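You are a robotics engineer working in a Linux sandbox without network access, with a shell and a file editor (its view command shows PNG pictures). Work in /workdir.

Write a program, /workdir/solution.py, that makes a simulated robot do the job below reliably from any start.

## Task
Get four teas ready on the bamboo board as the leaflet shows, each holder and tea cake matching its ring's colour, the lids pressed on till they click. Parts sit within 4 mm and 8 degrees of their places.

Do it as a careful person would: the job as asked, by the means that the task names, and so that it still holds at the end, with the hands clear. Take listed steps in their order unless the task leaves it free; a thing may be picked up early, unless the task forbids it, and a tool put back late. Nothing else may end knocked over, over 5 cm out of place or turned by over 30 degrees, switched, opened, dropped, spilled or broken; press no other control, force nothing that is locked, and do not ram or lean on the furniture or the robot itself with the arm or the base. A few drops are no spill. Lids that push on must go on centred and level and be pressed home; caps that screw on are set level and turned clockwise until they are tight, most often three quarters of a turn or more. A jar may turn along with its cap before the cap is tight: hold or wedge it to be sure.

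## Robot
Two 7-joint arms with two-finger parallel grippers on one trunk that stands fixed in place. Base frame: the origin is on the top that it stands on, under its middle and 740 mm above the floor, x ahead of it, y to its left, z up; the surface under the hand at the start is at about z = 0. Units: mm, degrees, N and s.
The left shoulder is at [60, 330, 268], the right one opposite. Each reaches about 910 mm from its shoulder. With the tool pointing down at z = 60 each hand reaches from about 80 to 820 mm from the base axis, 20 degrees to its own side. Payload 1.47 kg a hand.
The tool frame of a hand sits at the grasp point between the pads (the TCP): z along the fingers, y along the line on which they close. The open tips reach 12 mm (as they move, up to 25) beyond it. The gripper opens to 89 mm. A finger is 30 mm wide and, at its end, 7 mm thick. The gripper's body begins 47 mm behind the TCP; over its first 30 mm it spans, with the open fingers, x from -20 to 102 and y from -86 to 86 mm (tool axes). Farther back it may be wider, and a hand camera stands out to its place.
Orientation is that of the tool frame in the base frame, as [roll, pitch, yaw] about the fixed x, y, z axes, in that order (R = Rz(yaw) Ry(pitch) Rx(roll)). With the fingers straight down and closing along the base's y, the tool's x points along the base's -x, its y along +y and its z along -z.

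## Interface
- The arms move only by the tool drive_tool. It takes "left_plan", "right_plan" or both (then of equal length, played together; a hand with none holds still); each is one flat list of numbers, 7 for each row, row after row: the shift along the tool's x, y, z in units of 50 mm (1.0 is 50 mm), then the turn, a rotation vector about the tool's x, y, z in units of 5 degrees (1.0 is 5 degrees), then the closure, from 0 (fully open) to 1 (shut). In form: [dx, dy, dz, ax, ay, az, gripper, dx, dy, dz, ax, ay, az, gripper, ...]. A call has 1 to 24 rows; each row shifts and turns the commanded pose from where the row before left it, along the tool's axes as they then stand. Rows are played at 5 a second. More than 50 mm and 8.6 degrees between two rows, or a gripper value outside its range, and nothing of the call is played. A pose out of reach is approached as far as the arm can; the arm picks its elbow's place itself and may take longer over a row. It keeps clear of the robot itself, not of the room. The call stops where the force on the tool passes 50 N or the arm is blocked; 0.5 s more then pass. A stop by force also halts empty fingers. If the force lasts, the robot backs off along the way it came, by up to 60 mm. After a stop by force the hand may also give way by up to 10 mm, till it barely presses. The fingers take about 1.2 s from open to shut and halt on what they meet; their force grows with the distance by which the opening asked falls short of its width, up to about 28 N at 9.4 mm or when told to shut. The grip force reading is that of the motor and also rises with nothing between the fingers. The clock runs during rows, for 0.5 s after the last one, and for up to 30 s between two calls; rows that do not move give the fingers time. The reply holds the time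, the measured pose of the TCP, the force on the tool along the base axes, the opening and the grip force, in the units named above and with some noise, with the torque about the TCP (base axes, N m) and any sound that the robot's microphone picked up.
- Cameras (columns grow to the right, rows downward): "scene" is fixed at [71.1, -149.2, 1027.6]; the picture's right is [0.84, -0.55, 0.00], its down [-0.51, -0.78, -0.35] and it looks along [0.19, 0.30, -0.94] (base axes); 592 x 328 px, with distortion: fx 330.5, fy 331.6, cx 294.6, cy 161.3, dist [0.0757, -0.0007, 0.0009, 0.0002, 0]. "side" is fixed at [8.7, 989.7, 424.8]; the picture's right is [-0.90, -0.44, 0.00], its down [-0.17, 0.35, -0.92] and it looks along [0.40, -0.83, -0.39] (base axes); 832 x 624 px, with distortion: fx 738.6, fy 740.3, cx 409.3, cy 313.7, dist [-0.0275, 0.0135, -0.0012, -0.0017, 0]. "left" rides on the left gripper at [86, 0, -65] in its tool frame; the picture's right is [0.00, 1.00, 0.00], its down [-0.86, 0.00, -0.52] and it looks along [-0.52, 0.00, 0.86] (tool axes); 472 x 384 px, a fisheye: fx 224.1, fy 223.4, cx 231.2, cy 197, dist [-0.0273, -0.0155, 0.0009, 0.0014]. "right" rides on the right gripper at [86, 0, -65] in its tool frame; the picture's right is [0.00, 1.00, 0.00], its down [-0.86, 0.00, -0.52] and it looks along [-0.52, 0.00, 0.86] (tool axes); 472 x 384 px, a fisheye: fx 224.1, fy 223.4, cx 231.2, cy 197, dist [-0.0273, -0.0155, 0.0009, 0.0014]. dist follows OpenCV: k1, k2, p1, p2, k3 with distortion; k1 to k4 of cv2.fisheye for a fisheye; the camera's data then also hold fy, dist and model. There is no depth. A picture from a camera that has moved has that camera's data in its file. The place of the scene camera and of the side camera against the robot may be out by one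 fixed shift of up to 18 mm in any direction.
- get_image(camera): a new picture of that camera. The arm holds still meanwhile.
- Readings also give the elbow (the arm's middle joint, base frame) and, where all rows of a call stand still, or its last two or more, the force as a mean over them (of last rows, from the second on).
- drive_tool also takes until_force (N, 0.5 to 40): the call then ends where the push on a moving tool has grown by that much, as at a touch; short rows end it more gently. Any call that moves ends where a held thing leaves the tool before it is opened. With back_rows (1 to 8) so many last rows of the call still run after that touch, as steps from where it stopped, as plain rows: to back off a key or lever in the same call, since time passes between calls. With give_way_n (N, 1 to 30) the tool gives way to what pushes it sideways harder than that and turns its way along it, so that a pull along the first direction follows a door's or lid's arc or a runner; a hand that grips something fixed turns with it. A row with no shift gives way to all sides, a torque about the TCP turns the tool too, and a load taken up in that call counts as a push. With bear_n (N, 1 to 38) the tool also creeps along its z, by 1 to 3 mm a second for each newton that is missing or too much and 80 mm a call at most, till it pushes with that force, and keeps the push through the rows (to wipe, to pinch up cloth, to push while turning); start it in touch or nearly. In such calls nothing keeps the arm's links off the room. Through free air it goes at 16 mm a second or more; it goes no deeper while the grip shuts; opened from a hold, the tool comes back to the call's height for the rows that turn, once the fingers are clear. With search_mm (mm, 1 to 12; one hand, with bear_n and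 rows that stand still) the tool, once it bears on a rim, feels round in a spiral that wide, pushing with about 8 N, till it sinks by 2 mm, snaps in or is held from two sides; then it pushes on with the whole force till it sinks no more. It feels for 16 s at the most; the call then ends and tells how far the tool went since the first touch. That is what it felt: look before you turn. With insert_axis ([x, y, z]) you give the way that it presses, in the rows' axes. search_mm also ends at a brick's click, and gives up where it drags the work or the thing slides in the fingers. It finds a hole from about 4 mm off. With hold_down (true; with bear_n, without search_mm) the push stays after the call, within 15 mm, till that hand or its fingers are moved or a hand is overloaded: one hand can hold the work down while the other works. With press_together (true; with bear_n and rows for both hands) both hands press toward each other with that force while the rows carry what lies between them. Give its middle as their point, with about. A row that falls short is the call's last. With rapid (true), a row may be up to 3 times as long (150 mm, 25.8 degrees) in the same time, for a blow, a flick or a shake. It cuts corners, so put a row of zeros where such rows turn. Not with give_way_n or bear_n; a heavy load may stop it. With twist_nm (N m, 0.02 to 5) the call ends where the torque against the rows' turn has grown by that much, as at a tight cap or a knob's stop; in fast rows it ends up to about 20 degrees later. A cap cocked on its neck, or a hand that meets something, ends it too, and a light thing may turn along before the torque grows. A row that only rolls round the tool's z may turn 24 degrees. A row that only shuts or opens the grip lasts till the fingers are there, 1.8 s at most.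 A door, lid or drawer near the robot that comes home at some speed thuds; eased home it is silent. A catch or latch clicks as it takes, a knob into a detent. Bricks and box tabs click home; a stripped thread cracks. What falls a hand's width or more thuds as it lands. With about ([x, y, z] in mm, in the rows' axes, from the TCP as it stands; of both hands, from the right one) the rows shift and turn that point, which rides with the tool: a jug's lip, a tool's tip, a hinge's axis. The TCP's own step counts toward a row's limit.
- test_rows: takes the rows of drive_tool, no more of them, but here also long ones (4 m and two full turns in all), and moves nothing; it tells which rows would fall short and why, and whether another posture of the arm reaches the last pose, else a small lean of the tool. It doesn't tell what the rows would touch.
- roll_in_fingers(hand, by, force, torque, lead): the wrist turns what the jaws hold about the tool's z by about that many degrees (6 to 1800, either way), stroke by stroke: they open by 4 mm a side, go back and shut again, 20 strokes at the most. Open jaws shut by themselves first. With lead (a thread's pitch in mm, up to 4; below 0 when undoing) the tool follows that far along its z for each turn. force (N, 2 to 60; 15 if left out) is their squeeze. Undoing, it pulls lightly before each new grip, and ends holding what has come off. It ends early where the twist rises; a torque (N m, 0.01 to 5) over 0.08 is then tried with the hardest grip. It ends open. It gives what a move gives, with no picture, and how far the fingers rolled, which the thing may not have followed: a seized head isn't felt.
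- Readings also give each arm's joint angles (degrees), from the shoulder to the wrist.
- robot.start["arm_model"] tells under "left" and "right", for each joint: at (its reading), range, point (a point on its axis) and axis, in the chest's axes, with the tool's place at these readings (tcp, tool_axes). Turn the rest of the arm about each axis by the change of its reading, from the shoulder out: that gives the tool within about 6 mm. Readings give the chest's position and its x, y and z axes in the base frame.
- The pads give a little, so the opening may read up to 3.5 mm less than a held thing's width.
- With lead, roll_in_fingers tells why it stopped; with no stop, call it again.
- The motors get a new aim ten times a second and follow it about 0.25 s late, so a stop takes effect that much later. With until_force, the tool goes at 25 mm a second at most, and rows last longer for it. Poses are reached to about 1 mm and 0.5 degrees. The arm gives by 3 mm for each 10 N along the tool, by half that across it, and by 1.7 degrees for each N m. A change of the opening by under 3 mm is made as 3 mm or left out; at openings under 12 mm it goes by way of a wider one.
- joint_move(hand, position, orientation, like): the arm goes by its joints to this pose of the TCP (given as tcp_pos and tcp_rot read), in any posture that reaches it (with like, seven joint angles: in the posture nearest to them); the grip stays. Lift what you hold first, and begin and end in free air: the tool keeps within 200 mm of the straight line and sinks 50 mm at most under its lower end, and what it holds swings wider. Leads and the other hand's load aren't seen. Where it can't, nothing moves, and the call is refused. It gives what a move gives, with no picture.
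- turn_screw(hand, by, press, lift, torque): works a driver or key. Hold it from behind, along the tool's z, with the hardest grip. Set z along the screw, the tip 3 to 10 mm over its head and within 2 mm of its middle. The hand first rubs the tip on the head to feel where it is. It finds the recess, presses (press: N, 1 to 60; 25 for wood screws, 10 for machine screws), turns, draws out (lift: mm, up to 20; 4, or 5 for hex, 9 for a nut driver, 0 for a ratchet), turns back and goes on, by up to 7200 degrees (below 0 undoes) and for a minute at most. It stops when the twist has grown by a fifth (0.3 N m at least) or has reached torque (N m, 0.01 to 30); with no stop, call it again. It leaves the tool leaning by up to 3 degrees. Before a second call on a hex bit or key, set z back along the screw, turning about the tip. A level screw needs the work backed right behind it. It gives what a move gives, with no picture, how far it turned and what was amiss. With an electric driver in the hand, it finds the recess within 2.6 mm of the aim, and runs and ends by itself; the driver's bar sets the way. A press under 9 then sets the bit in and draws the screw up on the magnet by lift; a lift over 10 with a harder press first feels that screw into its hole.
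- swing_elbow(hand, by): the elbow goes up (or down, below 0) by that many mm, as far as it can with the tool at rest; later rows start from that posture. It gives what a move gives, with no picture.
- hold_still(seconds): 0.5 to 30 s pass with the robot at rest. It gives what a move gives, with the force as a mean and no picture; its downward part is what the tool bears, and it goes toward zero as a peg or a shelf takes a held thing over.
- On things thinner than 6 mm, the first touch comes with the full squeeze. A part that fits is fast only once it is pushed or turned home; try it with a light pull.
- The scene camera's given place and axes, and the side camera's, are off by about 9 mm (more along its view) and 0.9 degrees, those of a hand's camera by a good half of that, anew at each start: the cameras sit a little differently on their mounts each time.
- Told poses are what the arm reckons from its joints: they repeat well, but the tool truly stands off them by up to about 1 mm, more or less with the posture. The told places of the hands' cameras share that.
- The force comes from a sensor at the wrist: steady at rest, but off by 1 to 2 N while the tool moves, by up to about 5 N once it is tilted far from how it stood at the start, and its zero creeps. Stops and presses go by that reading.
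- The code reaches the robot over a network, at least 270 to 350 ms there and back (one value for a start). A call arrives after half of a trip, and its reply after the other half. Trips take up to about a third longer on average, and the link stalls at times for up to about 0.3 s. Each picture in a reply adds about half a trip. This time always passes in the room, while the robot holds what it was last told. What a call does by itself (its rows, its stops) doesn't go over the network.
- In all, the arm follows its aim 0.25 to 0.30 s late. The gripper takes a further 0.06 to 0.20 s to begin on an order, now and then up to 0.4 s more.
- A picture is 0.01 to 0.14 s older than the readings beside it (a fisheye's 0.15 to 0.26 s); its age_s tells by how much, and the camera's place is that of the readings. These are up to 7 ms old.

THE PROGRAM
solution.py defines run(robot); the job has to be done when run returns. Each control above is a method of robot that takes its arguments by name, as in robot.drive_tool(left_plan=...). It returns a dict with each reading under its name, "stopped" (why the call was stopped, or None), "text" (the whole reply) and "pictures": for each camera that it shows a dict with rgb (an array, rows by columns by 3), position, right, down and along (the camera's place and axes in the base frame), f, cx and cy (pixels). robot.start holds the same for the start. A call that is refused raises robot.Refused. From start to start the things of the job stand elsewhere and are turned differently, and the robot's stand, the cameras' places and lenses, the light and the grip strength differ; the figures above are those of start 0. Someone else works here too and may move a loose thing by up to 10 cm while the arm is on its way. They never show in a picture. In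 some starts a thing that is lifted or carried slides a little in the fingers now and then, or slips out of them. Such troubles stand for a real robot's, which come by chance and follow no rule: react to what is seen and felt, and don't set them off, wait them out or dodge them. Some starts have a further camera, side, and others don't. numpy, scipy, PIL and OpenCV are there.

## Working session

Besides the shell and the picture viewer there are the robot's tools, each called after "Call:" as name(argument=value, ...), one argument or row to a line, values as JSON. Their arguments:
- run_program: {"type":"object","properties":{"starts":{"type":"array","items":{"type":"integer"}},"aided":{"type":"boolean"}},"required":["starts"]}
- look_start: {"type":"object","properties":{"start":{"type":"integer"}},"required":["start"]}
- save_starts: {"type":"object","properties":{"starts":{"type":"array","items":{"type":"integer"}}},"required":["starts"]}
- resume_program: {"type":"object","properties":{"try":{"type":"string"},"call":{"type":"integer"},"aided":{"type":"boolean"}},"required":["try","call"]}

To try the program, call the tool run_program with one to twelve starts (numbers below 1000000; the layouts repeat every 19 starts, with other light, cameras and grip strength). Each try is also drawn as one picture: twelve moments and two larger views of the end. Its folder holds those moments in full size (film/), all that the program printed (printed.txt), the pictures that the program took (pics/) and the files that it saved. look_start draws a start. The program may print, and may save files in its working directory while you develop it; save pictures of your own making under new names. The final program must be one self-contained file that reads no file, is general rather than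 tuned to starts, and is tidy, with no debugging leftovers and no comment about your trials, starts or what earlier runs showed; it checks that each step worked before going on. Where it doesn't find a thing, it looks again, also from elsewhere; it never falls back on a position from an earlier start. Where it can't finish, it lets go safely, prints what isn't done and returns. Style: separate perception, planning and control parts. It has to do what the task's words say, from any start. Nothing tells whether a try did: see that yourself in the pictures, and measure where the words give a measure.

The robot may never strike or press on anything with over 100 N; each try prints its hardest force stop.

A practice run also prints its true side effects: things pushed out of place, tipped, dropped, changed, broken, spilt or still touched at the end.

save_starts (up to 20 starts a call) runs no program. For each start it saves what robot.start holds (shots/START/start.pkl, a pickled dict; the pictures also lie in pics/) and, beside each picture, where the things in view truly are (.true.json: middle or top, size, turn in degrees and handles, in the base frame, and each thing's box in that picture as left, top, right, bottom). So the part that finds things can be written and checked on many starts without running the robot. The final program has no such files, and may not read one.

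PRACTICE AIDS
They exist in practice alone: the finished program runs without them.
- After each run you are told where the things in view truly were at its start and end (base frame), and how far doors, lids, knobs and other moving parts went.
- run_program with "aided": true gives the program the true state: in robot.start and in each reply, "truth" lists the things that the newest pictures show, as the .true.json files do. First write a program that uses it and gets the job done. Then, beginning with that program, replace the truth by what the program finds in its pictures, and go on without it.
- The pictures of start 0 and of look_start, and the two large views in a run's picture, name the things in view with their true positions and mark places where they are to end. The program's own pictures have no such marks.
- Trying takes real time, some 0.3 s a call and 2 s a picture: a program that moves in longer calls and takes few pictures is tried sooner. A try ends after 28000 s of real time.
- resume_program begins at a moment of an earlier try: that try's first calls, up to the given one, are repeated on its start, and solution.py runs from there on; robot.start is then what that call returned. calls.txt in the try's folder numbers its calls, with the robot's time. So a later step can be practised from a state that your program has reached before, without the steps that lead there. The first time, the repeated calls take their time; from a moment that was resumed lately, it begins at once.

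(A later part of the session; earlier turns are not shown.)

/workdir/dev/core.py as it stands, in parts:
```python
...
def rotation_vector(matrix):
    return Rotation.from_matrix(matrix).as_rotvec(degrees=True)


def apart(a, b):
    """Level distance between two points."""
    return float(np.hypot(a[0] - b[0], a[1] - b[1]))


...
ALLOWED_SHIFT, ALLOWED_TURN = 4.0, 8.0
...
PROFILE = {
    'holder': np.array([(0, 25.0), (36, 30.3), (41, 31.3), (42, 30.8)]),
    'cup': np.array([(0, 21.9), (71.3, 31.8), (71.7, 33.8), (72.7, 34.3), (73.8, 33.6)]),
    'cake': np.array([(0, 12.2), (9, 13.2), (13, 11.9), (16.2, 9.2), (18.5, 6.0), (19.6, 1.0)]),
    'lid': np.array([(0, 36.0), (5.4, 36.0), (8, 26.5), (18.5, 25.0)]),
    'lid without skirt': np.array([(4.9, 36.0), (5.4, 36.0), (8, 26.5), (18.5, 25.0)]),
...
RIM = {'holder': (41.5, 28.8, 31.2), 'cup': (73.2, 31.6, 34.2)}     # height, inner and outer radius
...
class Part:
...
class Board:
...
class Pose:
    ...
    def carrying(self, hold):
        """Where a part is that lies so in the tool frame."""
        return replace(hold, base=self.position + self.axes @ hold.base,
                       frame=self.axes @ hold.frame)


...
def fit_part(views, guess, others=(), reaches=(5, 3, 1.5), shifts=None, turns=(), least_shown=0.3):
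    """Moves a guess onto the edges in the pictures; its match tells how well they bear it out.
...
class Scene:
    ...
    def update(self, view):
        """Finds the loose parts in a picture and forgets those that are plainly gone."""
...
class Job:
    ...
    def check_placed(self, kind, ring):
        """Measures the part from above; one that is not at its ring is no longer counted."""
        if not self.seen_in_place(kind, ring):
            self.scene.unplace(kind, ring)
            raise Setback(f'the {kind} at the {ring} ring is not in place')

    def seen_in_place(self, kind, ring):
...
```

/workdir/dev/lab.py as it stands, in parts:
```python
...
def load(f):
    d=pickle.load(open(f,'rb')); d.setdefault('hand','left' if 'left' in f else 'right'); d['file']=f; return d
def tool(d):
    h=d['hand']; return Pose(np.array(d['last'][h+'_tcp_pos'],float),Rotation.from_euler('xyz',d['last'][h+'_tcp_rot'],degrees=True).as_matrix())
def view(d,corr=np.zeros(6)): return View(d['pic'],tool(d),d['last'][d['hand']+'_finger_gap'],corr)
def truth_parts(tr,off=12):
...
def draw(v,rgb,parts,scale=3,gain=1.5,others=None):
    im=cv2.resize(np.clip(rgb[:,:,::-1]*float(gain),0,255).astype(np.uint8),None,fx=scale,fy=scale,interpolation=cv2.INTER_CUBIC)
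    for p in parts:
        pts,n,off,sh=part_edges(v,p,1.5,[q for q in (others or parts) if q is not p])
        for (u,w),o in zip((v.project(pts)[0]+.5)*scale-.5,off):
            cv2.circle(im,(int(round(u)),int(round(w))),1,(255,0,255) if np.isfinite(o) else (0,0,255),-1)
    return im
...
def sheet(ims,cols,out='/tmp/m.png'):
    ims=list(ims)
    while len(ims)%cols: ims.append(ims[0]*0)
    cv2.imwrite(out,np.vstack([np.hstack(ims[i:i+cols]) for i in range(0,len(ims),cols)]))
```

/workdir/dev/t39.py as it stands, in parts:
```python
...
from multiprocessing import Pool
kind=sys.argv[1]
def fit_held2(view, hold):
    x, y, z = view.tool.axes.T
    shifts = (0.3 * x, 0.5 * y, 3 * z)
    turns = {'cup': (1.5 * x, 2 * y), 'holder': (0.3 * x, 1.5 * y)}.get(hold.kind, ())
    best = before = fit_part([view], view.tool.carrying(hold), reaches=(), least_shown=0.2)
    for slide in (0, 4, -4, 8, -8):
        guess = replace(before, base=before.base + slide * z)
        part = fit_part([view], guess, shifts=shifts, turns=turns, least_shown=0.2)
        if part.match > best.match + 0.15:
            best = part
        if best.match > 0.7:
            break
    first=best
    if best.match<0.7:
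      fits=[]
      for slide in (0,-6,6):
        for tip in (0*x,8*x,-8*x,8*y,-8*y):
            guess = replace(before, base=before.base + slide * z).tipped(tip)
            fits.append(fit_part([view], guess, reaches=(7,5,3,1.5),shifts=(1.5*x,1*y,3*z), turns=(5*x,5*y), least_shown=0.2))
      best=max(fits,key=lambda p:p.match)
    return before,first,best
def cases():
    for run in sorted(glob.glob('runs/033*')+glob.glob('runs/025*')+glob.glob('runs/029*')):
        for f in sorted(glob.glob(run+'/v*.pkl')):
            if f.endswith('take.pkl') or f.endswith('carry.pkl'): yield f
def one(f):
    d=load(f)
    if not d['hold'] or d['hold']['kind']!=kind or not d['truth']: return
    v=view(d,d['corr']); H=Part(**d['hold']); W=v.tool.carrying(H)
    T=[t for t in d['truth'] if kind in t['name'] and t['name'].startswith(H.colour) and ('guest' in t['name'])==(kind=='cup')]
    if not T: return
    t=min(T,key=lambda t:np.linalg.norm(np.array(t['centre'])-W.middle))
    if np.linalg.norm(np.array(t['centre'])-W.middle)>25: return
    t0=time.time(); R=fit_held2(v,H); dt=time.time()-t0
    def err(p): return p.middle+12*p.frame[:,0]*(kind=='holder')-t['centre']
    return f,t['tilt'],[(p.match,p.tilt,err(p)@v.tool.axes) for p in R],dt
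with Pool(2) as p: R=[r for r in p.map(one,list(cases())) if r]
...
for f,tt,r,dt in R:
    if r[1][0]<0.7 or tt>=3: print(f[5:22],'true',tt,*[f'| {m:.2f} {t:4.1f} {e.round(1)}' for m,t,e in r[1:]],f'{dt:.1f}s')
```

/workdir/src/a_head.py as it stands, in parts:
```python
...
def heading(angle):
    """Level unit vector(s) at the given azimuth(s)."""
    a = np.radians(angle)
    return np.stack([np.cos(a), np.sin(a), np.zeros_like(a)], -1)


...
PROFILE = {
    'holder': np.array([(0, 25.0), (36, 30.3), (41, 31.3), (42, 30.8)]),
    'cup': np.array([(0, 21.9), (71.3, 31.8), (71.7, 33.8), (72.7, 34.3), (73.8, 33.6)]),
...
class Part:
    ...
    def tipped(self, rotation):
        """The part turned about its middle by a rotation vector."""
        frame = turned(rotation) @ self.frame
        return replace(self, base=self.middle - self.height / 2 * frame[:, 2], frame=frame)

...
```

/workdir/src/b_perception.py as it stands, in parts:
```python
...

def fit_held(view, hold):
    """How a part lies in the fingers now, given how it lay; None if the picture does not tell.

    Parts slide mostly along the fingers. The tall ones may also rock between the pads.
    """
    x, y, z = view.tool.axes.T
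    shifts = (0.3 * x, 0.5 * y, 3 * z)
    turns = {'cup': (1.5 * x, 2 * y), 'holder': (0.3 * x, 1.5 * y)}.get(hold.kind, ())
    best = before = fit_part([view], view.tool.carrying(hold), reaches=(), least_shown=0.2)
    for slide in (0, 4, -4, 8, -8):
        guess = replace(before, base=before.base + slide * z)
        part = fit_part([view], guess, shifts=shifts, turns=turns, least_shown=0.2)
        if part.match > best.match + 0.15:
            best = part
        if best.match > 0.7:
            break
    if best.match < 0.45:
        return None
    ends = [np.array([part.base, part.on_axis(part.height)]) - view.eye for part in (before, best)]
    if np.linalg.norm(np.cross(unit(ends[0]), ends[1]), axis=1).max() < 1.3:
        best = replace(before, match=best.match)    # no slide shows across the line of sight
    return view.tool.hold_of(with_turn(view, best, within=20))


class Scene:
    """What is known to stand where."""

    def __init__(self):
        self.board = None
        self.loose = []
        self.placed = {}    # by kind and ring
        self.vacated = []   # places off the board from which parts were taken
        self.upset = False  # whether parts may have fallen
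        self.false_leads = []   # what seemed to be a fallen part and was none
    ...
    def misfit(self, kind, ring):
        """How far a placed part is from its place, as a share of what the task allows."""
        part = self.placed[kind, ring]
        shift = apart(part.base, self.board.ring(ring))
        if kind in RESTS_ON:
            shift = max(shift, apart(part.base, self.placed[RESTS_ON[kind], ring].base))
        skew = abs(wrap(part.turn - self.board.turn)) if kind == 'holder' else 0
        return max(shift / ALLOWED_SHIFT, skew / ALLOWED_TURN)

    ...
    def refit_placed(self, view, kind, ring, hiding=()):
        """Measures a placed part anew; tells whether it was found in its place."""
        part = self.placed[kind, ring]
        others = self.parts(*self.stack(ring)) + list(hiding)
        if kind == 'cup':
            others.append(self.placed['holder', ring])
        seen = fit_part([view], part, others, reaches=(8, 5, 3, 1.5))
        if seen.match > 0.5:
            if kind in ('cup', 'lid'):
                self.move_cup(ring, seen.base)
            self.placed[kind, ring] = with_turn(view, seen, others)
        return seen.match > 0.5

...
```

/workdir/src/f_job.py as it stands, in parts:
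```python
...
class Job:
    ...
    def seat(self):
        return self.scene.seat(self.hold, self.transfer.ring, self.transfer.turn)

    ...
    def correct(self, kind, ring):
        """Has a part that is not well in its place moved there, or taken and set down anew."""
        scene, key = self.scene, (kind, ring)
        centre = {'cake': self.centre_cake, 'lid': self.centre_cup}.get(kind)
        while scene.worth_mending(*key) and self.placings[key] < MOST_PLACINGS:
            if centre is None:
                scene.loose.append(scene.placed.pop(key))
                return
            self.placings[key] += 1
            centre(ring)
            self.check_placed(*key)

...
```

```bash
cd /workdir && cat > dev/t41.py <<'EOF'
# try variants of the holder's profile: match of held holders and of those seen from close by
from lab import *
from multiprocessing import Pool
C=[]
for run in sorted(glob.glob('runs/033*')):
    for f in sorted(glob.glob(run+'/v*.pkl')):
        held=f.endswith('take.pkl') or f.endswith('carry.pkl')
        if not held and not f.endswith('descend.pkl'): continue
        d=load(f); v=None
        if held:
            if not d['hold'] or d['hold']['kind']!='holder': continue
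            v=view(d,d['corr']); W=v.tool.carrying(Part(**d['hold']))
            t=[t for t in d['truth'] if t['name']==W.colour+' cup holder']
            if not t or t[0]['tilt']>0: continue
        else:
            P=tool(d); T=[p for p in truth_parts(d['truth']) if p.kind=='holder' and apart(p.base,P.position)<22 and p.true_tilt==0]
            if not T or P.position[2]>95: continue
            v=view(d,d['corr']); W=T[0]
        C.append((held,v,W))
print(len(C))
def trial(var):
    prof,rim=var
    PROFILE['holder']=np.array(prof,float); RIM['holder']=rim
    M={True:[],False:[]}; E=[]
    for held,v,W in C[::2]:
        x,y,z=v.tool.axes.T
        p=fit_part([v],W,shifts=(0.3*x,0.5*y,z) if held else None,reaches=(3,1.5),least_shown=0.2); M[held].append(p.match)
        if not held: E.append((p.base-W.base)@v.tool.axes)
    return var,np.percentile(M[True],[5,25,50]),np.percentile(M[False],[5,25,50]),np.median(E,0)
V=eval(sys.argv[1])
with Pool(2) as p:
    for r in p.map(trial,V): print(*r)
EOF
python3 dev/t41.py "[([(0,a),(36,b),(41,c),(42,c-.5)],(41.5,i,31.2)) for a,b,c,i in ((25,30.3,31.3,28.8),(25.3,29.5,30.6,28.8),(25.3,29.5,30.6,28.3),(25.3,29.2,30.6,28.3),(25.3,29.5,30.3,28.3),(25.0,29.5,30.6,28.3),(25.3,29.5,30.9,28.3),(25.3,29.5,30.6,27.8),(25.3,29.8,30.6,28.3),(25.0,29.2,30.3,28.0))]"
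```

```text
224
([(0, 25), (36, 30.3), (41, 31.3), (42, 30.8)], (41.5, 28.8, 31.2)) [0.54 0.64 0.69] [0.74 0.82 0.86] [-0.38  0.25  0.  ]
([(0, 25.3), (36, 29.5), (41, 30.6), (42, 30.1)], (41.5, 28.8, 31.2)) [0.64 0.71 0.75] [0.64 0.74 0.8 ] [-0.32  0.24  0.  ]
([(0, 25.3), (36, 29.5), (41, 30.6), (42, 30.1)], (41.5, 28.3, 31.2)) [0.63 0.69 0.75] [0.66 0.74 0.79] [-0.21  0.35  0.  ]
([(0, 25.3), (36, 29.2), (41, 30.6), (42, 30.1)], (41.5, 28.3, 31.2)) [0.62 0.71 0.75] [0.64 0.73 0.79] [-0.26  0.34  0.  ]
([(0, 25.3), (36, 29.5), (41, 30.3), (42, 29.8)], (41.5, 28.3, 31.2)) [0.62 0.71 0.75] [0.59 0.66 0.74] [-0.3   0.34  0.  ]
([(0, 25.0), (36, 29.5), (41, 30.6), (42, 30.1)], (41.5, 28.3, 31.2)) [0.63 0.71 0.75] [0.63 0.72 0.78] [-0.09  0.38  0.  ]
([(0, 25.3), (36, 29.5), (41, 30.9), (42, 30.4)], (41.5, 28.3, 31.2)) [0.61 0.69 0.75] [0.69 0.75 0.84] [-0.26  0.32  0.  ]
([(0, 25.3), (36, 29.5), (41, 30.6), (42, 30.1)], (41.5, 27.8, 31.2)) [0.58 0.66 0.72] [0.59 0.65 0.71] [-0.24  0.44  0.  ]
([(0, 25.3), (36, 29.8), (41, 30.6), (42, 30.1)], (41.5, 28.3, 31.2)) [0.61 0.69 0.75] [0.66 0.75 0.8 ] [-0.22  0.33  0.  ]
([(0, 25.0), (36, 29.2), (41, 30.3), (42, 29.8)], (41.5, 28.0, 31.2)) [0.62 0.7  0.76] [0.53 0.62 0.69] [-0.02  0.41 -0.  ]
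```

```bash
cd /workdir && python3 - <<'EOF'
s=open('dev/t39.py').read()
s=s.replace("(0*x,8*x,-8*x,8*y,-8*y)","(8*x,-8*x)").replace("turns=(5*x,5*y)","turns=(5*x,TY*y)").replace("shifts=(1.5*x,1*y,3*z)","shifts=(SX*x,1*y,3*z)").replace("kind=sys.argv[1]","kind=sys.argv[1]; TY=float(sys.argv[2]); SX=float(sys.argv[3])")
s=s.replace("(p.match,p.tilt,err(p)@v.tool.axes)","(p.match,(rotation_vector(p.frame@R[0].frame.T)@v.tool.axes)[:2],err(p)@v.tool.axes)").replace("{t:4.1f}","{t.round(1)}")
s=s.replace("if r[1][0]<0.7 or tt>=3","if abs(r[2][1]).max()>3 or tt>=3")
open('dev/t39.py','w').write(s)
EOF
python3 dev/t39.py holder 5 1.5| cut -c1-150 | tail -40; python3 dev/t39.py holder 2 0.5 | cut -c1-150 | tail -40
```

```text
406 second stage in 284
025_start30/v043_ true 3 | 0.56 [-0.  -2.2] [-0.4 -0.1  0.1] | 0.64 [ 0.5 -3.1] [-2.6 -1.   1.5] 0.5s
025_start30/v046_ true 4 | 0.67 [-0.2 -3.7] [-0.5 -0.7  0.1] | 0.66 [-0.  -4.2] [-1.6 -0.9  0.8] 0.4s
025_start34/v024_ true 5 | 0.54 [ 0.7 -1.4] [-0.5 -0.  -0.4] | 0.73 [ 5.  -1.2] [-1.1  0.3  0.2] 0.5s
025_start34/v025_ true 4 | 0.64 [ 0.5 -0.6] [-0.7 -0.8  0.4] | 0.62 [3.2 0.4] [-1.1 -0.5  0.3] 0.4s
025_start39/v030_ true 0 | 0.66 [0. 0.] [-0.4  0.  -1.1] | 0.79 [-3.3 -2. ] [ 0.1 -0.5 -0.4] 0.4s
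025_start40/v023_ true 0 | 0.58 [0. 0.] [-0.2 -0.3 -0.6] | 0.60 [-3.  -0.2] [-0.3 -1.3  0.6] 0.5s
025_start40/v038_ true 3 | 0.67 [-0.5  1.3] [-0.8  0.4  0.1] | 0.72 [-2.2  1.8] [-0.9  0.3  0.1] 0.4s
025_start40/v039_ true 3 | 0.67 [-0.3  1.3] [-0.9 -0.   0.3] | 0.71 [-1.9  1.7] [-0.5  0.  -0.3] 0.5s
025_start40/v040_ true 3 | 0.70 [0. 0.] [-1.2  0.2  1. ] | 0.74 [-4.5 -0.2] [-0.4 -0.7 -0.2] 0.5s
025_start44/v030_ true 0 | 0.64 [0. 0.] [-0.9  0.  -0.2] | 0.80 [-4.3  1.3] [-1.1 -1.1  0.9] 0.4s
025_start45/v030_ true 0 | 0.64 [0. 0.] [ 0.4 -0.5 -0.3] | 0.79 [-3.1 -1. ] [ 0.1 -1.3  0.9] 0.4s
029_start1/v030_r true 0 | 0.61 [0. 0.] [-0.2 -0.3 -0.8] | 0.78 [-4.4  1.4] [ 0.  -0.8  0.3] 0.4s
029_start10/v040_ true 0 | 0.50 [0. 0.] [-0.6  0.9 -0.4] | 0.64 [2.5 4.9] [-2.2  1.7  1.8] 0.5s
029_start11/v030_ true 0 | 0.63 [0. 0.] [-0.5  0.7 -1.3] | 0.76 [-0.6  3.3] [-1.9  0.7  0.5] 0.5s
029_start13/v018_ true 4 | 0.70 [-0.6 -1.5] [ 0.6 -0.7  0.3] | 0.74 [-2.7 -1.3] [ 0.5 -0.9  0.2] 0.5s
029_start13/v019_ true 3 | 0.65 [0. 0.] [ 1.  -2.4 -0. ] | 0.72 [-1.3  0.1] [ 1.  -2.1 -0.1] 0.4s
029_start13/v032_ true 0 | 0.62 [0. 0.] [-1.1  0.  -1.1] | 0.71 [ 4.4 -1.2] [-0.1  1.1 -0. ] 0.5s
029_start14/v045_ true 0 | 0.58 [0. 0.] [ 0.1  0.1 -0.3] | 0.77 [-3.  -1.4] [ 0.1 -0.1  0.7] 0.4s
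029_start9/v017_l true 3 | 0.79 [ 0.9 -1.1] [-0.7 -0.6  0.2] | 0.79 [ 0.9 -1.1] [-0.7 -0.6  0.2] 0.0s
033_start203/v042 true 3 | 0.71 [-0.4  1.9] [ 0.8 -0.1 -0.5] | 0.71 [-0.4  1.9] [ 0.8 -0.1 -0.5] 0.0s
033_start205/v017 true 0 | 0.54 [0. 0.] [-0.6 -0.4 -0.8] | 0.72 [ 3.2 -1. ] [-0.8  0.5  1. ] 0.4s
033_start206/v030 true 0 | 0.65 [0. 0.] [-0.1 -0.2 -0.3] | 0.80 [-2.6  4.9] [-0.9 -0.8  1.3] 0.4s
033_start207/v024 true 0 | 0.68 [0. 0.] [ 0.2 -0.  -0.2] | 0.82 [-3.5 -9. ] [-5.2  0.8  2.8] 0.4s
033_start208/v031 true 7 | 0.52 [-0.4 -0.5] [-1.7  0.   0.1] | 0.71 [-5.9  4.7] [-0.1  0.6 -0.7] 0.4s
033_start208/v032 true 8 | 0.46 [0. 0.] [-1.9  0.6  0.2] | 0.69 [-5.6  5.1] [-0.4  0.9 -0.4] 0.4s
033_start208/v050 true 12 | 0.55 [0.2 3.3] [-2.5 -0.5  2.2] | 0.75 [ 5.7 10.3] [-0.8 -1.   0.1] 0.4s
033_start208/v051 true 9 | 0.52 [0. 0.] [-2.8 -1.1  1.5] | 0.75 [4.8 6.6] [-0.8 -1.8 -0.7] 0.4s
033_start208/v052 true 10 | 0.54 [0. 0.] [-2.6 -0.8  2.8] | 0.79 [4.8 6.8] [-0.8 -1.2  0.6] 0.4s
033_start209/v025 true 0 | 0.49 [0. 0.] [-0.3  0.1 -0.8] | 0.66 [4.2 0.1] [0.2 1.6 0.4] 0.4s
033_start210/v030 true 0 | 0.70 [0. 0.] [-1.3  1.  -1. ] | 0.81 [-3.5 -1.9] [-1.3  0.5  0. ] 0.4s
033_start211/v017 true 7 | 0.37 [ 0.2 -1.5] [ 1.   1.1 -0.6] | 0.71 [ 6.4 -3.3] [-0.8 -0.5  0.7] 0.4s
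033_start211/v018 true 7 | 0.58 [ 0.7 -2.5] [-0.2  0.1 -0.6] | 0.64 [ 6.3 -3.4] [-1.6  0.   1. ] 0.4s
033_start211/v019 true 6 | 0.62 [0. 0.] [ 0.  -0.2 -1. ] | 0.71 [ 2.  -0.4] [-0.2 -1.3 -0.8] 0.4s
033_start211/v035 true 0 | 0.69 [0. 0.] [-0.1  0.7 -0.4] | 0.75 [-3.6  1. ] [0.3 0.1 0.2] 0.5s
406 second stage in 284
025_start30/v043_ true 3 | 0.56 [-0.  -2.2] [-0.4 -0.1  0.1] | 0.62 [ 0.  -2.6] [-1.4 -0.7  0.8] 0.4s
025_start30/v046_ true 4 | 0.67 [-0.2 -3.7] [-0.5 -0.7  0.1] | 0.66 [-0.3 -3.8] [-0.7 -0.6  0.3] 0.4s
025_start34/v024_ true 5 | 0.54 [ 0.7 -1.4] [-0.5 -0.  -0.4] | 0.72 [ 4.9 -1.2] [-1.   0.4  0. ] 0.4s
025_start34/v025_ true 4 | 0.64 [ 0.5 -0.6] [-0.7 -0.8  0.4] | 0.62 [3.3 0.4] [-1.  -0.5  0.2] 0.4s
025_start39/v030_ true 0 | 0.66 [0. 0.] [-0.4  0.  -1.1] | 0.80 [-3.1 -1.6] [-0.1 -0.5 -0.2] 0.4s
025_start40/v023_ true 0 | 0.58 [0. 0.] [-0.2 -0.3 -0.6] | 0.60 [-3.1 -0.2] [-0.4 -1.3  0.7] 0.4s
025_start40/v038_ true 3 | 0.67 [-0.5  1.3] [-0.8  0.4  0.1] | 0.73 [-2.3  1.8] [-0.9  0.3  0.1] 0.4s
025_start40/v039_ true 3 | 0.67 [-0.3  1.3] [-0.9 -0.   0.3] | 0.70 [-2.1  1.6] [-0.6 -0.  -0.3] 0.5s
025_start40/v040_ true 3 | 0.70 [0. 0.] [-1.2  0.2  1. ] | 0.76 [-4.4 -0.2] [-0.5 -0.7 -0.1] 0.4s
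025_start44/v030_ true 0 | 0.64 [0. 0.] [-0.9  0.  -0.2] | 0.78 [-4.3  0.9] [-1.1 -1.1  0.8] 0.5s
025_start45/v030_ true 0 | 0.64 [0. 0.] [ 0.4 -0.5 -0.3] | 0.80 [-3.2 -1. ] [ 0.1 -1.3  0.9] 0.4s
029_start1/v030_r true 0 | 0.61 [0. 0.] [-0.2 -0.3 -0.8] | 0.79 [-4.5  0.9] [ 0.1 -0.8  0.3] 0.4s
029_start10/v040_ true 0 | 0.50 [0. 0.] [-0.6  0.9 -0.4] | 0.62 [2.2 3.8] [-1.7  1.8  1.3] 0.5s
029_start11/v030_ true 0 | 0.63 [0. 0.] [-0.5  0.7 -1.3] | 0.83 [-3.1 -1.3] [-1.   0.3  0.2] 0.4s
029_start13/v018_ true 4 | 0.70 [-0.6 -1.5] [ 0.6 -0.7  0.3] | 0.74 [-2.6 -1.3] [ 0.5 -0.9  0.2] 0.4s
029_start13/v019_ true 3 | 0.65 [0. 0.] [ 1.  -2.4 -0. ] | 0.71 [-2.4  0.2] [ 1.  -2.5 -0.2] 0.4s
029_start13/v032_ true 0 | 0.62 [0. 0.] [-1.1  0.  -1.1] | 0.64 [ 3.1 -0.3] [-0.8  0.8 -0.1] 0.4s
029_start9/v017_l true 3 | 0.79 [ 0.9 -1.1] [-0.7 -0.6  0.2] | 0.79 [ 0.9 -1.1] [-0.7 -0.6  0.2] 0.0s
033_start203/v042 true 3 | 0.71 [-0.4  1.9] [ 0.8 -0.1 -0.5] | 0.71 [-0.4  1.9] [ 0.8 -0.1 -0.5] 0.0s
033_start204/v030 true 0 | 0.62 [0. 0.] [-0.5  0.  -1. ] | 0.76 [-3.  -0.4] [-0.6 -0.4  0.2] 0.4s
033_start205/v017 true 0 | 0.54 [0. 0.] [-0.6 -0.4 -0.8] | 0.73 [ 3.1 -0.9] [-0.9  0.5  1. ] 0.4s
033_start206/v030 true 0 | 0.65 [0. 0.] [-0.1 -0.2 -0.3] | 0.78 [-4.7 -0. ] [ 0.  -1.1  0.7] 0.5s
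033_start207/v024 true 0 | 0.68 [0. 0.] [ 0.2 -0.  -0.2] | 0.81 [-2.1 -3.4] [-2.3  0.5  1.6] 0.4s
033_start208/v031 true 7 | 0.52 [-0.4 -0.5] [-1.7  0.   0.1] | 0.71 [-5.8  4.7] [-0.2  0.6 -0.6] 0.5s
033_start208/v032 true 8 | 0.46 [0. 0.] [-1.9  0.6  0.2] | 0.71 [-5.5  5. ] [-0.5  0.9 -0.4] 0.4s
033_start208/v050 true 12 | 0.55 [0.2 3.3] [-2.5 -0.5  2.2] | 0.75 [ 6.6 10.2] [-0.9 -0.9  0.2] 0.4s
033_start208/v051 true 9 | 0.52 [0. 0.] [-2.8 -1.1  1.5] | 0.75 [4.7 6.6] [-0.9 -1.8 -0.6] 0.4s
033_start208/v052 true 10 | 0.54 [0. 0.] [-2.6 -0.8  2.8] | 0.78 [5.1 6.7] [-0.9 -1.2  0.7] 0.4s
033_start211/v017 true 7 | 0.37 [ 0.2 -1.5] [ 1.   1.1 -0.6] | 0.66 [ 6.4 -3.1] [-0.4 -0.4  0.4] 0.4s
033_start211/v018 true 7 | 0.58 [ 0.7 -2.5] [-0.2  0.1 -0.6] | 0.66 [ 6.3 -3. ] [-1.   0.   0.5] 0.5s
033_start211/v019 true 6 | 0.62 [0. 0.] [ 0.  -0.2 -1. ] | 0.70 [ 6.4 -0.4] [-0.4 -0.1 -0. ] 0.4s
033_start211/v035 true 0 | 0.69 [0. 0.] [-0.1  0.7 -0.4] | 0.75 [-3.6  1. ] [0.3 0.1 0.2] 0.4s
```

```bash
cd /workdir && sed 's/^def cases/PROFILE["holder"]=np.array([(0,25.3),(36,29.4),(41,30.5),(42,30.0)])\ndef cases/' dev/t39.py > dev/t39b.py && python3 dev/t39b.py holder 2 0.5 | cut -c1-150 | tail -40
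```

```text
406 second stage in 114
025_start30/v043_ true 3 | 0.72 [-0.2 -2.7] [-0.9 -0.3  0.1] | 0.72 [-0.2 -2.7] [-0.9 -0.3  0.1] 0.0s
025_start30/v046_ true 4 | 0.72 [-0.4 -4. ] [-0.6 -0.6 -0.1] | 0.72 [-0.4 -4. ] [-0.6 -0.6 -0.1] 0.0s
025_start34/v024_ true 5 | 0.52 [ 0.9 -1.3] [-0.7  0.2 -0.6] | 0.77 [ 4.6 -1.5] [-0.9  0.4 -0.2] 0.5s
025_start34/v025_ true 4 | 0.49 [0. 0.] [-0.6 -0.1 -0.4] | 0.73 [4.1 0.4] [-1.1  0.1 -0.1] 0.4s
025_start40/v031_ true 0 | 0.61 [0. 0.] [-0.7 -0.  -0.4] | 0.75 [-3.4  1.5] [-1.1 -0.4  0.7] 0.4s
025_start40/v038_ true 3 | 0.73 [-1.   1.1] [-1.1 -0.1 -0.1] | 0.73 [-1.   1.1] [-1.1 -0.1 -0.1] 0.0s
025_start40/v039_ true 3 | 0.70 [-0.8  1.2] [-1.  -0.3  0.1] | 0.70 [-0.8  1.2] [-1.  -0.3  0.1] 0.0s
025_start40/v040_ true 3 | 0.65 [0. 0.] [-1.2  0.2  1. ] | 0.79 [-2.6 -0. ] [-0.9 -0.3  0.2] 0.4s
025_start44/v030_ true 0 | 0.68 [0. 0.] [-0.9  0.  -0.2] | 0.77 [-3.2  0.5] [-1.4 -0.7  0.7] 0.4s
029_start13/v018_ true 4 | 0.64 [-1.  -1.7] [ 0.3 -1.2  0.2] | 0.81 [-3.8 -1.7] [-0.  -1.4  0.5] 0.4s
029_start13/v019_ true 3 | 0.67 [0. 0.] [ 1.  -2.4 -0. ] | 0.78 [-2.9 -0.2] [ 0.6 -2.7  0.1] 0.4s
029_start14/v045_ true 0 | 0.63 [0. 0.] [ 0.1  0.1 -0.3] | 0.79 [-3.6 -1.6] [ 0.1 -0.2  0.3] 0.4s
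029_start9/v017_l true 3 | 0.82 [ 1.4 -1.1] [-0.9 -0.2  0.2] | 0.82 [ 1.4 -1.1] [-0.9 -0.2  0.2] 0.0s
033_start203/v042 true 3 | 0.77 [-0.7  1.4] [ 0.8 -0.3 -0.7] | 0.77 [-0.7  1.4] [ 0.8 -0.3 -0.7] 0.0s
033_start208/v031 true 7 | 0.49 [-0.5 -2.6] [-2.1 -0.2  0.2] | 0.78 [-6.2  4.1] [ 0.1  0.7 -1.4] 0.4s
033_start208/v032 true 8 | 0.45 [0. 0.] [-1.9  0.6  0.2] | 0.73 [-5.6  4.7] [-0.3  1.  -0.9] 0.5s
033_start208/v050 true 12 | 0.49 [0.2 1.4] [-2.8  0.   2.3] | 0.80 [ 6.9 10.1] [-0.8 -0.4  0.2] 0.4s
033_start208/v051 true 9 | 0.50 [0. 0.] [-2.8 -1.1  1.5] | 0.76 [6.4 4.9] [-1.3 -1.3 -0.1] 0.5s
033_start208/v052 true 10 | 0.64 [0.6 4.3] [-1.4 -1.5  0.6] | 0.80 [6.6 6.8] [-0.9 -0.7  0.9] 0.5s
033_start211/v017 true 7 | 0.48 [ 0.4 -2.2] [ 1.1  1.2 -0.8] | 0.71 [ 6.  -3.5] [-0.1 -0.4 -0. ] 0.4s
033_start211/v018 true 7 | 0.50 [ 0.4 -2.7] [-0.4  0.4 -0.5] | 0.70 [ 6.4 -3.3] [-0.7  0.  -0. ] 0.4s
033_start211/v019 true 6 | 0.59 [0. 0.] [ 0.  -0.2 -1. ] | 0.78 [ 5.3 -0.7] [-0.4 -0.4 -0.4] 0.5s
```

```bash
cd /workdir && sed 's/^def cases/PROFILE["holder"]=np.array([(0,25.3),(36,29.5),(41,30.9),(42,30.4)])\ndef cases/' dev/t39.py > dev/t39b.py && python3 dev/t39b.py holder 2 0.5 | cut -c1-150 | tail -40; python3 dev/t39.py cup 2 0.5 | cut -c1-150 | tail -30
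```

```text
406 second stage in 163
025_start30/v043_ true 3 | 0.68 [-0.1 -2.5] [-0.9 -0.2  0.2] | 0.70 [-0.2 -2.7] [-1.3 -0.3  0.5] 0.5s
025_start30/v046_ true 4 | 0.71 [-0.3 -3.9] [-0.7 -0.5  0.1] | 0.71 [-0.3 -3.9] [-0.7 -0.5  0.1] 0.0s
025_start34/v024_ true 5 | 0.53 [ 1.  -1.5] [-0.7  0.3 -0.4] | 0.77 [ 4.4 -1.4] [-1.   0.3 -0. ] 0.4s
025_start34/v025_ true 4 | 0.60 [ 0.4 -0.8] [-0.8 -0.6  0.2] | 0.69 [4.1 0.5] [-1.2  0.1  0.2] 0.5s
025_start34/v030_ true 0 | 0.68 [0. 0.] [-0.7 -0.6 -0.8] | 0.78 [-3.   0.4] [-1.  -1.2  0. ] 0.5s
025_start40/v038_ true 3 | 0.71 [-0.9  1.1] [-1.1 -0.1 -0.1] | 0.71 [-0.9  1.1] [-1.1 -0.1 -0.1] 0.0s
025_start40/v039_ true 3 | 0.67 [-0.7  1.2] [-0.9 -0.2  0. ] | 0.79 [-3.   1.4] [-0.9 -0.2 -0.4] 0.4s
025_start40/v040_ true 3 | 0.68 [0. 0.] [-1.2  0.2  1. ] | 0.78 [-3. -0.] [-0.9 -0.4  0.3] 0.4s
025_start44/v030_ true 0 | 0.68 [0. 0.] [-0.9  0.  -0.2] | 0.77 [-3.4  0.2] [-1.4 -0.8  0.8] 0.5s
029_start13/v018_ true 4 | 0.67 [-0.9 -1.7] [ 0.3 -1.1  0.3] | 0.80 [-3.9 -1.7] [-0.1 -1.4  0.6] 0.4s
029_start13/v019_ true 3 | 0.65 [0. 0.] [ 1.  -2.4 -0. ] | 0.77 [-3.3 -0.1] [ 0.5 -2.9  0.2] 0.5s
029_start14/v045_ true 0 | 0.63 [0. 0.] [ 0.1  0.1 -0.3] | 0.80 [-3.5 -1.5] [-0.1 -0.2  0.6] 0.4s
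029_start9/v017_l true 3 | 0.82 [ 1.4 -1.1] [-0.9 -0.2  0.3] | 0.82 [ 1.4 -1.1] [-0.9 -0.2  0.3] 0.1s
033_start203/v042 true 3 | 0.76 [-0.5  1.4] [ 0.6 -0.2 -0.5] | 0.76 [-0.5  1.4] [ 0.6 -0.2 -0.5] 0.0s
033_start208/v031 true 7 | 0.52 [-0.4 -2.5] [-2.  -0.1  0.3] | 0.76 [-6.3  4.1] [ 0.   0.6 -1.3] 0.5s
033_start208/v032 true 8 | 0.48 [0. 0.] [-1.9  0.6  0.2] | 0.72 [-5.6  4.8] [-0.5  1.1 -0.6] 0.5s
033_start208/v050 true 12 | 0.51 [0.2 1.4] [-3.   0.   2.6] | 0.80 [ 6.8 10.2] [-0.8 -0.4  0.3] 0.5s
033_start208/v051 true 9 | 0.52 [0. 0.] [-2.8 -1.1  1.5] | 0.72 [6.1 5. ] [-1.4 -1.4  0. ] 0.5s
033_start208/v052 true 10 | 0.49 [0. 0.] [-2.6 -0.8  2.8] | 0.80 [6.5 6.9] [-1.  -0.7  1. ] 0.5s
033_start211/v017 true 7 | 0.45 [ 0.3 -1.9] [ 1.1  1.2 -0.6] | 0.72 [ 5.1 -3.1] [-0.2 -0.2  0.3] 0.4s
033_start211/v018 true 7 | 0.48 [ 0.5 -2.7] [-0.2  0.5 -0.5] | 0.69 [ 6.3 -3.1] [-1.   0.1  0.3] 0.5s
033_start211/v019 true 6 | 0.58 [0. 0.] [ 0.  -0.2 -1. ] | 0.76 [ 5.3 -0.7] [-0.7 -0.4 -0.1] 0.4s
399 second stage in 120
029_start9/v067_l true 3 | 0.85 [-2.2 -0.8] [-0.9  1.  -0. ] | 0.85 [-2.2 -0.8] [-0.9  1.  -0. ] 0.1s
033_start207/v045 true 3 | 0.74 [ 2.2 -0.3] [0.3 0.2 0.3] | 0.74 [ 2.2 -0.3] [0.3 0.2 0.3] 0.0s
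033_start211/v056 true 1 | 0.39 [0. 0.] [-1.3  0.7  0.4] | 0.51 [5.2 0.3] [-1.5  2.  -0. ] 0.5s
033_start211/v063 true 3 | 0.89 [2.8 0. ] [-0.5 -0.7 -0.2] | 0.89 [2.8 0. ] [-0.5 -0.7 -0.2] 0.1s
```

```bash
cd /workdir && python3 - <<'EOF'
s=open('src/a_head.py').read()
s=s.replace("[(0, 25.0), (36, 30.3), (41, 31.3), (42, 30.8)]","[(0, 25.3), (36, 29.5), (41, 30.9), (42, 30.4)]")
open('src/a_head.py','w').write(s)
s=open('src/b_perception.py').read()
old=s[s.index("    x, y, z = view.tool.axes.T\n"):s.index("    if best.match < 0.45:\n        return None\n    ends")]
new='''    x, y, z = view.tool.axes.T
    best = before = fit_part([view], view.tool.carrying(hold), reaches=(), least_shown=0.2)

    def fitted(slide, roll, **freedom):
        guess = replace(before, base=before.base + slide * z).tipped(roll * x)
        return fit_part([view], guess, least_shown=0.2, **freedom)

    turns = {'cup': (1.5 * x, 2 * y), 'holder': (0.3 * x, 1.5 * y)}.get(hold.kind, ())
    for slide in (0, 4, -4, 8, -8):
        best = better(best, fitted(slide, 0, shifts=(0.3 * x, 0.5 * y, 3 * z), turns=turns))
        if best.match > 0.7:
            break
    if hold.kind == 'holder' and best.match <= 0.7:
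        best = better(best, *(fitted(slide, roll, reaches=(7, 5, 3, 1.5),
                                     shifts=(0.5 * x, y, 3 * z), turns=(5 * x, 2 * y))
                              for slide, roll in product((0, 6, -6), (8, -8))))
'''
s=s.replace(old,new)
s=s.replace('''def fit_held(view, hold):''','''def better(likely, *rivals):
    """The likely fit, unless the picture bears out a rival clearly better."""
    rival = max(rivals, key=lambda part: part.match)
    return rival if rival.match > likely.match + 0.15 else likely


def fit_held(view, hold):''')
open('src/b_perception.py','w').write(s)
EOF
python3 dev/build.py; cat > dev/t42.py <<'EOF'
# is a placed holder askew? free-tilt fit on the views after placing
from lab import *
from multiprocessing import Pool
def cases():
    for run in sorted(glob.glob('runs/033*')+glob.glob('runs/025*')+glob.glob('runs/029*')):
        for f in sorted(glob.glob(run+'/v*seen_in_place.pkl')+glob.glob(run+'/v*check_placed.pkl')): yield f
def one(f):
    d=load(f); S=pickle.loads(d['scene']); P={k:Part(**p) for k,p in S['placed'].items()}
    if not P or any(k[0]!='holder' for k in P) or not d['truth']: return
    v=view(d,d['corr']); key=min(P,key=lambda k:apart(P[k].base,v.tool.position)); part=P[key]
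    t=[t for t in d['truth'] if t['name']==part.colour+' cup holder']
    if not t or apart(t[0]['centre'],part.base)>25: return
    others=[p for p in P.values() if p is not part]
    seen=fit_part([v],part,others,reaches=(8,5,3,1.5))
    fits=[fit_part([v],part.tipped(12*heading(a)),others,(8,5,3,1.5),(10*np.eye(3))*(1,1,0.2),(8*np.eye(3))[:2]) for a in (0.,90.,180.,270.)]
    b=max(fits,key=lambda p:p.match)
    return f,t[0]['tilt'],seen.match,b.match,b.tilt
with Pool(2) as p: R=[r for r in p.map(one,list(cases())) if r]
A=np.array([r[1:] for r in R]); ok=A[:,0]<3
print(len(R),'seated: match',np.percentile(A[ok,1],[0,1,5,50]),'gain',np.percentile(A[ok,2]-A[ok,1],[50,90,99,100]),'tilt',np.percentile(A[ok,3],[50,90,99,100]))
for r in R:
    if r[1]>=3 or r[3]-r[2]>0.1 or r[4]>5: print(r[0][5:24],np.array(r[1:]))
EOF
python3 dev/t42.py
```

```text
133 seated: match [0.74 0.75 0.79 0.92] gain [0.   0.01 0.01 0.02] tilt [0.59 1.08 2.21 2.36]
033_start208/v033_r [12.    0.44  0.91 11.91]
033_start208/v034_r [12.    0.51  0.83 11.68]
033_start208/v053_l [12.    0.6   0.96 11.46]
```

```bash
cd /workdir && python3 - <<'EOF'
s=open('src/b_perception.py').read()
s=s.replace('''class Scene:
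''','''def fit_seated(view, part, others):
    """A part near its seat. A holder may have caught on the edge of its pocket and stand askew."""
    reaches = (8, 5, 3, 1.5)
    seen = fit_part([view], part, others, reaches)
    if part.kind != 'holder' or seen.match > 0.75:
        return seen
    freedom = {'shifts': np.diag([10, 10, 2]), 'turns': 8 * np.eye(3)[:2]}
    return better(seen, *(fit_part([view], part.tipped(12 * hinge), others, reaches, **freedom)
                          for hinge in heading(np.arange(0, 360, 90.0))))


class Scene:
''')
s=s.replace("        seen = fit_part([view], part, others, reaches=(8, 5, 3, 1.5))\n        if seen.match > 0.5:","        seen = fit_seated(view, part, others)\n        if seen.match > 0.5:")
s=s.replace("return max(shift / ALLOWED_SHIFT, skew / ALLOWED_TURN)","return max(shift / ALLOWED_SHIFT, skew / ALLOWED_TURN, part.tilt / ALLOWED_TURN)")
open('src/b_perception.py','w').write(s)
s=open('src/f_job.py').read()
s=s.replace('''                scene.loose.append(scene.placed.pop(key))
                return
''','''                part = scene.placed.pop(key)
                scene.loose.append(replace(part, fallen=part.tilt > 4))
                return
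''')
open('src/f_job.py','w').write(s)
EOF
cat dev/build.py; cat dev/e11.py; cat dev/drops.sh
```

```text
import sys,glob
s=''.join(open(f).read() for f in sorted(glob.glob('/workdir/src/*.py')))
open('/workdir/dev/core.py','w').write(s)
for extra in sys.argv[1:]: s+='\n\n'+open(f'/workdir/dev/{extra}.py').read()
open('/workdir/solution.py','w').write(s)
# the whole job, with parts dropped on the way
TIME_CAP=2600; SEED=1
_whole=run
def run(robot):
    rng=np.random.default_rng(int(abs(robot.start['left_tcp_pos'][0])*10)+SEED)
    when={k:int(rng.integers(0,4)) for k in STEPS}; count=Counter(); carry=Job.carry
    def dropping(job):
        kind,arm=job.hold.kind,job.arm; count[kind]+=1
        if count[kind]-1!=when[kind]: return carry(job)
        h=carry_height(job.hold); goal=beside(job.release_pose(),kind,h)
        rows=arm.rows(arm.route_to(goal,h),arm.gap_asked,CARRY_PACE)
        cut=int(rng.integers(1,max(len(rows),2)))
        for r in rows[cut:]: r[6]=1-GRIP[kind].wide/OPEN
        arm.gap_asked=GRIP[kind].wide
        arm.play(rows[:cut+3]+arm.rest()); log('DROPPED',job.hold,arm.pose.position)
        raise Setback(f'DROPPED {job.hold}')
    Job.carry=dropping
    _whole(robot)
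for r in "$@"; do echo "=== $r"; grep -E "DROPPED|RESULT|examined|righting g|righting [lr]|^SETBACK|SETBACK in (place_next|recover|approach|take|set_down|carry) |Traceback" runs/$r/log.txt | sed -E 's/ turn -?[0-9]+//g; s/\[ +/[/g; s/ +/ /g; s/\.[0-9]([] ])/\1/g; s/^ examined ([a-z]+ [a-z]+ \[[^]]*\]) tilt [0-9.]+ match ([0-9.]+)[^>]*->/ ex \1 \2 ->/; s/white //g' | cut -c1-170; done
```

```bash
cd /workdir && grep -v -E "^ +(drive|pic|test|hold|board|close)" runs/033_start202/log.txt | cut -c1-170 | sed -n 1,110p
```

```text
    locate_board t=9.5
    calibrated right [0.34, 1.98, -5.05, 0.09, -0.65, 0.42] Board(centre=array([294.9,  40. ,  18. ]), turn=np.float64(-89.9406804501234))
  survey t=35.4
  survey t=46.3
    calibrated left [-1.31, 3.02, -3.89, -0.04, -0.19, -0.01] Board(centre=array([294.7,  40.2,  18. ]), turn=np.float64(-90.31061487881675))
  survey t=79.6
  survey t=90.5
    loose white cup [ 451.7 -324.3    4. ] turn 0 tilt 0.0 match 0.77 err [ 0.7  0.7 -0.1] tilt 0
    loose white cup [ 449.8 -173.5    4. ] turn 0 tilt 0.0 match 0.76 err [-0.2  1.5 -0.1] tilt 0
    loose red holder [ 227.1 -320.1    4. ] turn -75 tilt 0.0 match 0.68 err [0.4 0.4 0. ] tilt 0 dturn -1.1
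    loose white lid [ 337.2 -162.7    4. ] turn 0 tilt 0.0 match 1.00 err [-0.8  0.3  0.2] tilt 0
    loose white lid [ 339.7 -338.7    4. ] turn 0 tilt 0.0 match 0.99
    loose green cake [ 298.  -251.5    4. ] turn 0 tilt 0.0 match 1.00 err [-0.   0.5 -0.2] tilt 0
    loose yellow cake [ 227.5 -151.9    4. ] turn 0 tilt 0.0 match 0.62
    loose blue cake [ 378.5 -250.3    4. ] turn 0 tilt 0.0 match 1.00 err [ 0.5  0.7 -0.2] tilt 0
    loose green holder [ 80.1 144.7   4. ] turn -87 tilt 0.0 match 0.63 err [4.6 1.8 4. ] tilt 0 dturn -3.8
    loose white cup [443.  423.8   4. ] turn 0 tilt 0.0 match 0.69 err [ 0.  -1.2 -0.1] tilt 0
    loose white cup [444.1 273.    4. ] turn 0 tilt 0.0 match 0.77 err [-0.9 -2.  -0.1] tilt 0
    loose blue holder [196.4 368.5   4. ] turn 78 tilt 0.0 match 0.88 err [ 0.9  0.2 -0. ] tilt 0 dturn -0.3
    loose white lid [332.7 259.8   4. ] turn 0 tilt 0.0 match 1.00 err [-0.3 -1.2  0.2] tilt 0
    loose white lid [330.6 436.1   4. ] turn 0 tilt 0.0 match 1.00 err [-0.4 -0.9  0.2] tilt 0
    loose yellow cake [292.1 347.1   4. ] turn 0 tilt 0.0 match 0.77 err [ 0.1 -0.9 -0.2] tilt 0
    loose red cake [372.1 347.6   4. ] turn 0 tilt 0.0 match 1.00 err [ 0.1 -1.4 -0.2] tilt 0
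  survey t=97.6
  survey t=106.7
  survey t=114.3
  survey t=126.3
  survey t=134.4
  survey t=152.5
  survey t=163.6
  survey t=172.2
  survey t=180.7
  survey t=191.1
  survey t=198.2
  survey t=216.9
  survey t=228.5
  survey t=237.8
  survey t=246.1
  survey t=257.4
    plan right red holder [ 226.9 -320.4    4. ] turn -74 tilt 0.0 match 0.85 err [0.2 0.1 0. ] tilt 0 dturn -0.0 red turn 140 lean -10 -> 124
take t=277.6
  descend t=277.6
carry t=298.7
set_down t=314.2
  seen_in_place holder red t=323.0
    refit True red holder [242.4  96.3   8. ] turn -91 tilt 0.0 match 0.91 err [ 0.1 -0.7  0. ] tilt 0 dturn 0.3
    placed red holder [242.4  96.3   8. ] turn -91 tilt 0.0 match 0.91 err [ 0.1 -0.7  0. ] tilt 0 dturn 0.3 off ring [-0.6  0.5]
correct holder red t=325.6
      MOVED yellow cup holder [ 222. -242.   25.] tilt 0 by 69
    examined yellow holder [ 225.3 -184.5    4. ] turn 75 tilt 0.0 match 0.97 -> None None
  survey t=348.1
  follow_up holder t=358.4
    examined white cup [260.5 -99.9  18. ] turn 0 tilt 0.0 match 0.66 -> None None
    examined yellow holder [ 218.1 -254.2    4. ] turn 76 tilt 0.0 match 0.57 err [-1.  -0.5  0. ] tilt 0 dturn 0.3 -> yellow holder [ 218.5 -253.5    4. ] turn 76 tilt 0
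    plan right yellow holder [ 218.5 -253.5    4. ] turn 76 tilt 0.0 match 0.87 err [-0.6  0.1 -0. ] tilt 0 dturn 0.1 yellow turn -90 lean -10 -> 104
take t=430.6
  descend t=430.6
carry t=452.5
set_down t=470.8
  seen_in_place holder yellow t=479.7
    refit True yellow holder [347.3 -16.    8. ] turn -91 tilt 0.0 match 0.84 err [ 0.1  0.1 -0. ] tilt 0 dturn 0.5
    placed yellow holder [347.3 -16.    8. ] turn -91 tilt 0.0 match 0.84 err [ 0.1  0.1 -0. ] tilt 0 dturn 0.5 off ring [ 0.4 -0. ]
correct holder yellow t=484.1
    plan left green holder [ 76.7 141.1   4. ] turn -84 tilt 0.0 match 0.74 err [ 1.2 -1.8  4. ] tilt 0 dturn -1.0 green turn -60 lean 10 -> -66
take t=505.1
  descend t=505.1
carry t=527.5
set_down t=545.8
  seen_in_place holder green t=554.5
    refit True green holder [346.7  95.1   8. ] turn -91 tilt 0.0 match 0.92 err [-0.3  0.1  0. ] tilt 0 dturn -0.7
    placed green holder [346.7  95.1   8. ] turn -91 tilt 0.0 match 0.92 err [-0.3  0.1  0. ] tilt 0 dturn -0.7 off ring [ 0.1 -0.9]
correct holder green t=557.1
    plan left blue holder [195.3 367.6   4. ] turn 77 tilt 0.0 match 0.83 err [-0.2 -0.7 -0. ] tilt 0 dturn -0.8 blue turn 50 lean 20 -> -117
take t=564.3
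  descend t=564.3
carry t=585.2
set_down t=602.8
  seen_in_place holder blue t=611.9
    refit True blue holder [241.9 -16.5   8. ] turn -90 tilt 0.0 match 0.78 err [0.1 0.5 0. ] tilt 0 dturn -0.5
    placed blue holder [241.9 -16.5   8. ] turn -90 tilt 0.0 match 0.78 err [0.1 0.5 0. ] tilt 0 dturn -0.5 off ring [-0.9 -0.4]
correct holder blue t=614.8
    examined red holder [246.6 182.   18. ] turn 0 tilt 0.0 match 0.58 -> None None
    plan left white cup [444.2 275.3   4. ] turn 0 tilt 0.0 match 0.95 err [-0.8  0.3 -0.1] tilt 0 green turn -10 lean -0 -> -40
take t=652.7
  descend t=652.7
carry t=672.7
    refit True green holder [346.5  95.    8. ] turn -91 tilt 0.0 match 0.89 err [-0.5  0.  -0. ] tilt 0 dturn -0.9
set_down t=684.2
  seen_in_place cup green t=694.7
    refit True white cup [345.4  94.6  12. ] turn -30 tilt 0.0 match 0.72 err [-0.6  0.6 -0.1] tilt 0
    placed white cup [345.4  94.6  12. ] turn -30 tilt 0.0 match 0.72 err [-0.6  0.6 -0.1] tilt 0 off ring [-1.  -1.6]
correct cup green t=697.1
    examined green cake [301.1  90.9  18. ] turn 0 tilt 0.0 match 0.77 -> None None
    plan left white cup [442.6 424.9   4. ] turn 0 tilt 0.0 match 0.84 err [-0.4 -0.1 -0.1] tilt 0 red turn 10 lean 0 -> -60
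take t=735.0
  descend t=735.0
carry t=755.1
    refit True red holder [241.9  97.    8. ] turn -92 tilt 0.0 match 0.82 err [-0.3 -0.   0. ] tilt 0 dturn -0.8
set_down t=769.6
  seen_in_place cup red t=780.5
    refit True white cup [240.9  95.6  12. ] turn -70 tilt 0.0 match 0.69 err [-1.1  0.6 -0.1] tilt 0
    placed white cup [240.9  95.6  12. ] turn -70 tilt 0.0 match 0.69 err [-1.1  0.6 -0.1] tilt 0 off ring [-1.6 -0.5]
correct cup red t=782.9
    plan right white cup [ 449.1 -175.8    4. ] turn 0 tilt 0.0 match 0.89 err [-0.9 -0.8 -0.1] tilt 0 yellow turn 30 lean 0 -> 50
take t=796.8
  descend t=796.8
carry t=815.8
    refit True yellow holder [347.2 -16.3   8. ] turn -91 tilt 0.0 match 0.90 err [-0.  -0.3 -0. ] tilt 0 dturn -0.2
set_down t=827.1
  seen_in_place cup yellow t=837.5
```

```bash
cd /workdir && cat > dev/t43.py <<'EOF'
# replay the surveys of a run: what does Scene.update make of them
from lab import *
run=sys.argv[1]; sc=Scene(); ims=[]
for f in sorted(glob.glob(run+'/v*_survey.pkl'))[:int(sys.argv[2])]:
    d=load(f); v=view(d,d['corr']); sc.board=Board(**pickle.loads(d['scene'])['board']); sc.update(v)
    print(f[-24:],[f'{p} {p.base[:2].round()} {p.match:.2f}' for p in sc.loose if p.colour==sys.argv[3]])
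    if len(ims)<2: ims.append(draw(v,d['pic']['rgb'],sc.loose,2,1.2))
sheet(ims,2)
EOF
python3 dev/build.py; python3 dev/t43.py runs/033_start202 14 yellow
```

```text
02/v005_right_survey.pkl ['yellow cake [ 228. -152.] 0.62']
02/v006_right_survey.pkl ['yellow cake [ 228. -152.] 0.62']
202/v011_left_survey.pkl ['yellow cake [ 228. -152.] 0.62', 'yellow cake [291. 349.] 0.89']
202/v012_left_survey.pkl ['yellow cake [ 228. -152.] 0.62', 'yellow cake [292. 347.] 0.77']
202/v013_left_survey.pkl ['yellow cake [ 228. -152.] 0.62', 'yellow cake [291. 349.] 0.88']
202/v014_left_survey.pkl ['yellow cake [ 228. -152.] 0.62', 'yellow cake [293. 347.] 0.74']
02/v015_right_survey.pkl ['yellow cake [ 228. -152.] 0.62', 'yellow cake [293. 347.] 0.74']
02/v016_right_survey.pkl ['yellow cake [ 228. -152.] 0.62', 'yellow cake [293. 347.] 0.74', 'yellow cake [ 189. -184.] 0.63']
202/v017_left_survey.pkl ['yellow cake [ 228. -152.] 0.62', 'yellow cake [293. 347.] 0.74', 'yellow cake [ 189. -184.] 0.63']
202/v018_left_survey.pkl ['yellow cake [ 228. -152.] 0.62', 'yellow cake [291. 348.] 0.97', 'yellow cake [ 189. -184.] 0.63']
202/v019_left_survey.pkl ['yellow cake [ 228. -152.] 0.62', 'yellow cake [291. 348.] 0.97', 'yellow cake [ 189. -184.] 0.63']
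202/v020_left_survey.pkl ['yellow cake [ 228. -152.] 0.62', 'yellow cake [291. 348.] 1.00', 'yellow cake [ 189. -184.] 0.63']
202/v021_left_survey.pkl ['yellow cake [ 228. -152.] 0.62', 'yellow cake [291. 348.] 1.00', 'yellow cake [ 189. -184.] 0.63']
202/v022_left_survey.pkl ['yellow cake [ 228. -152.] 0.62', 'yellow cake [293. 348.] 0.79', 'yellow cake [ 189. -184.] 0.63', 'yellow cake [ 236. -184.] 0.59']
```

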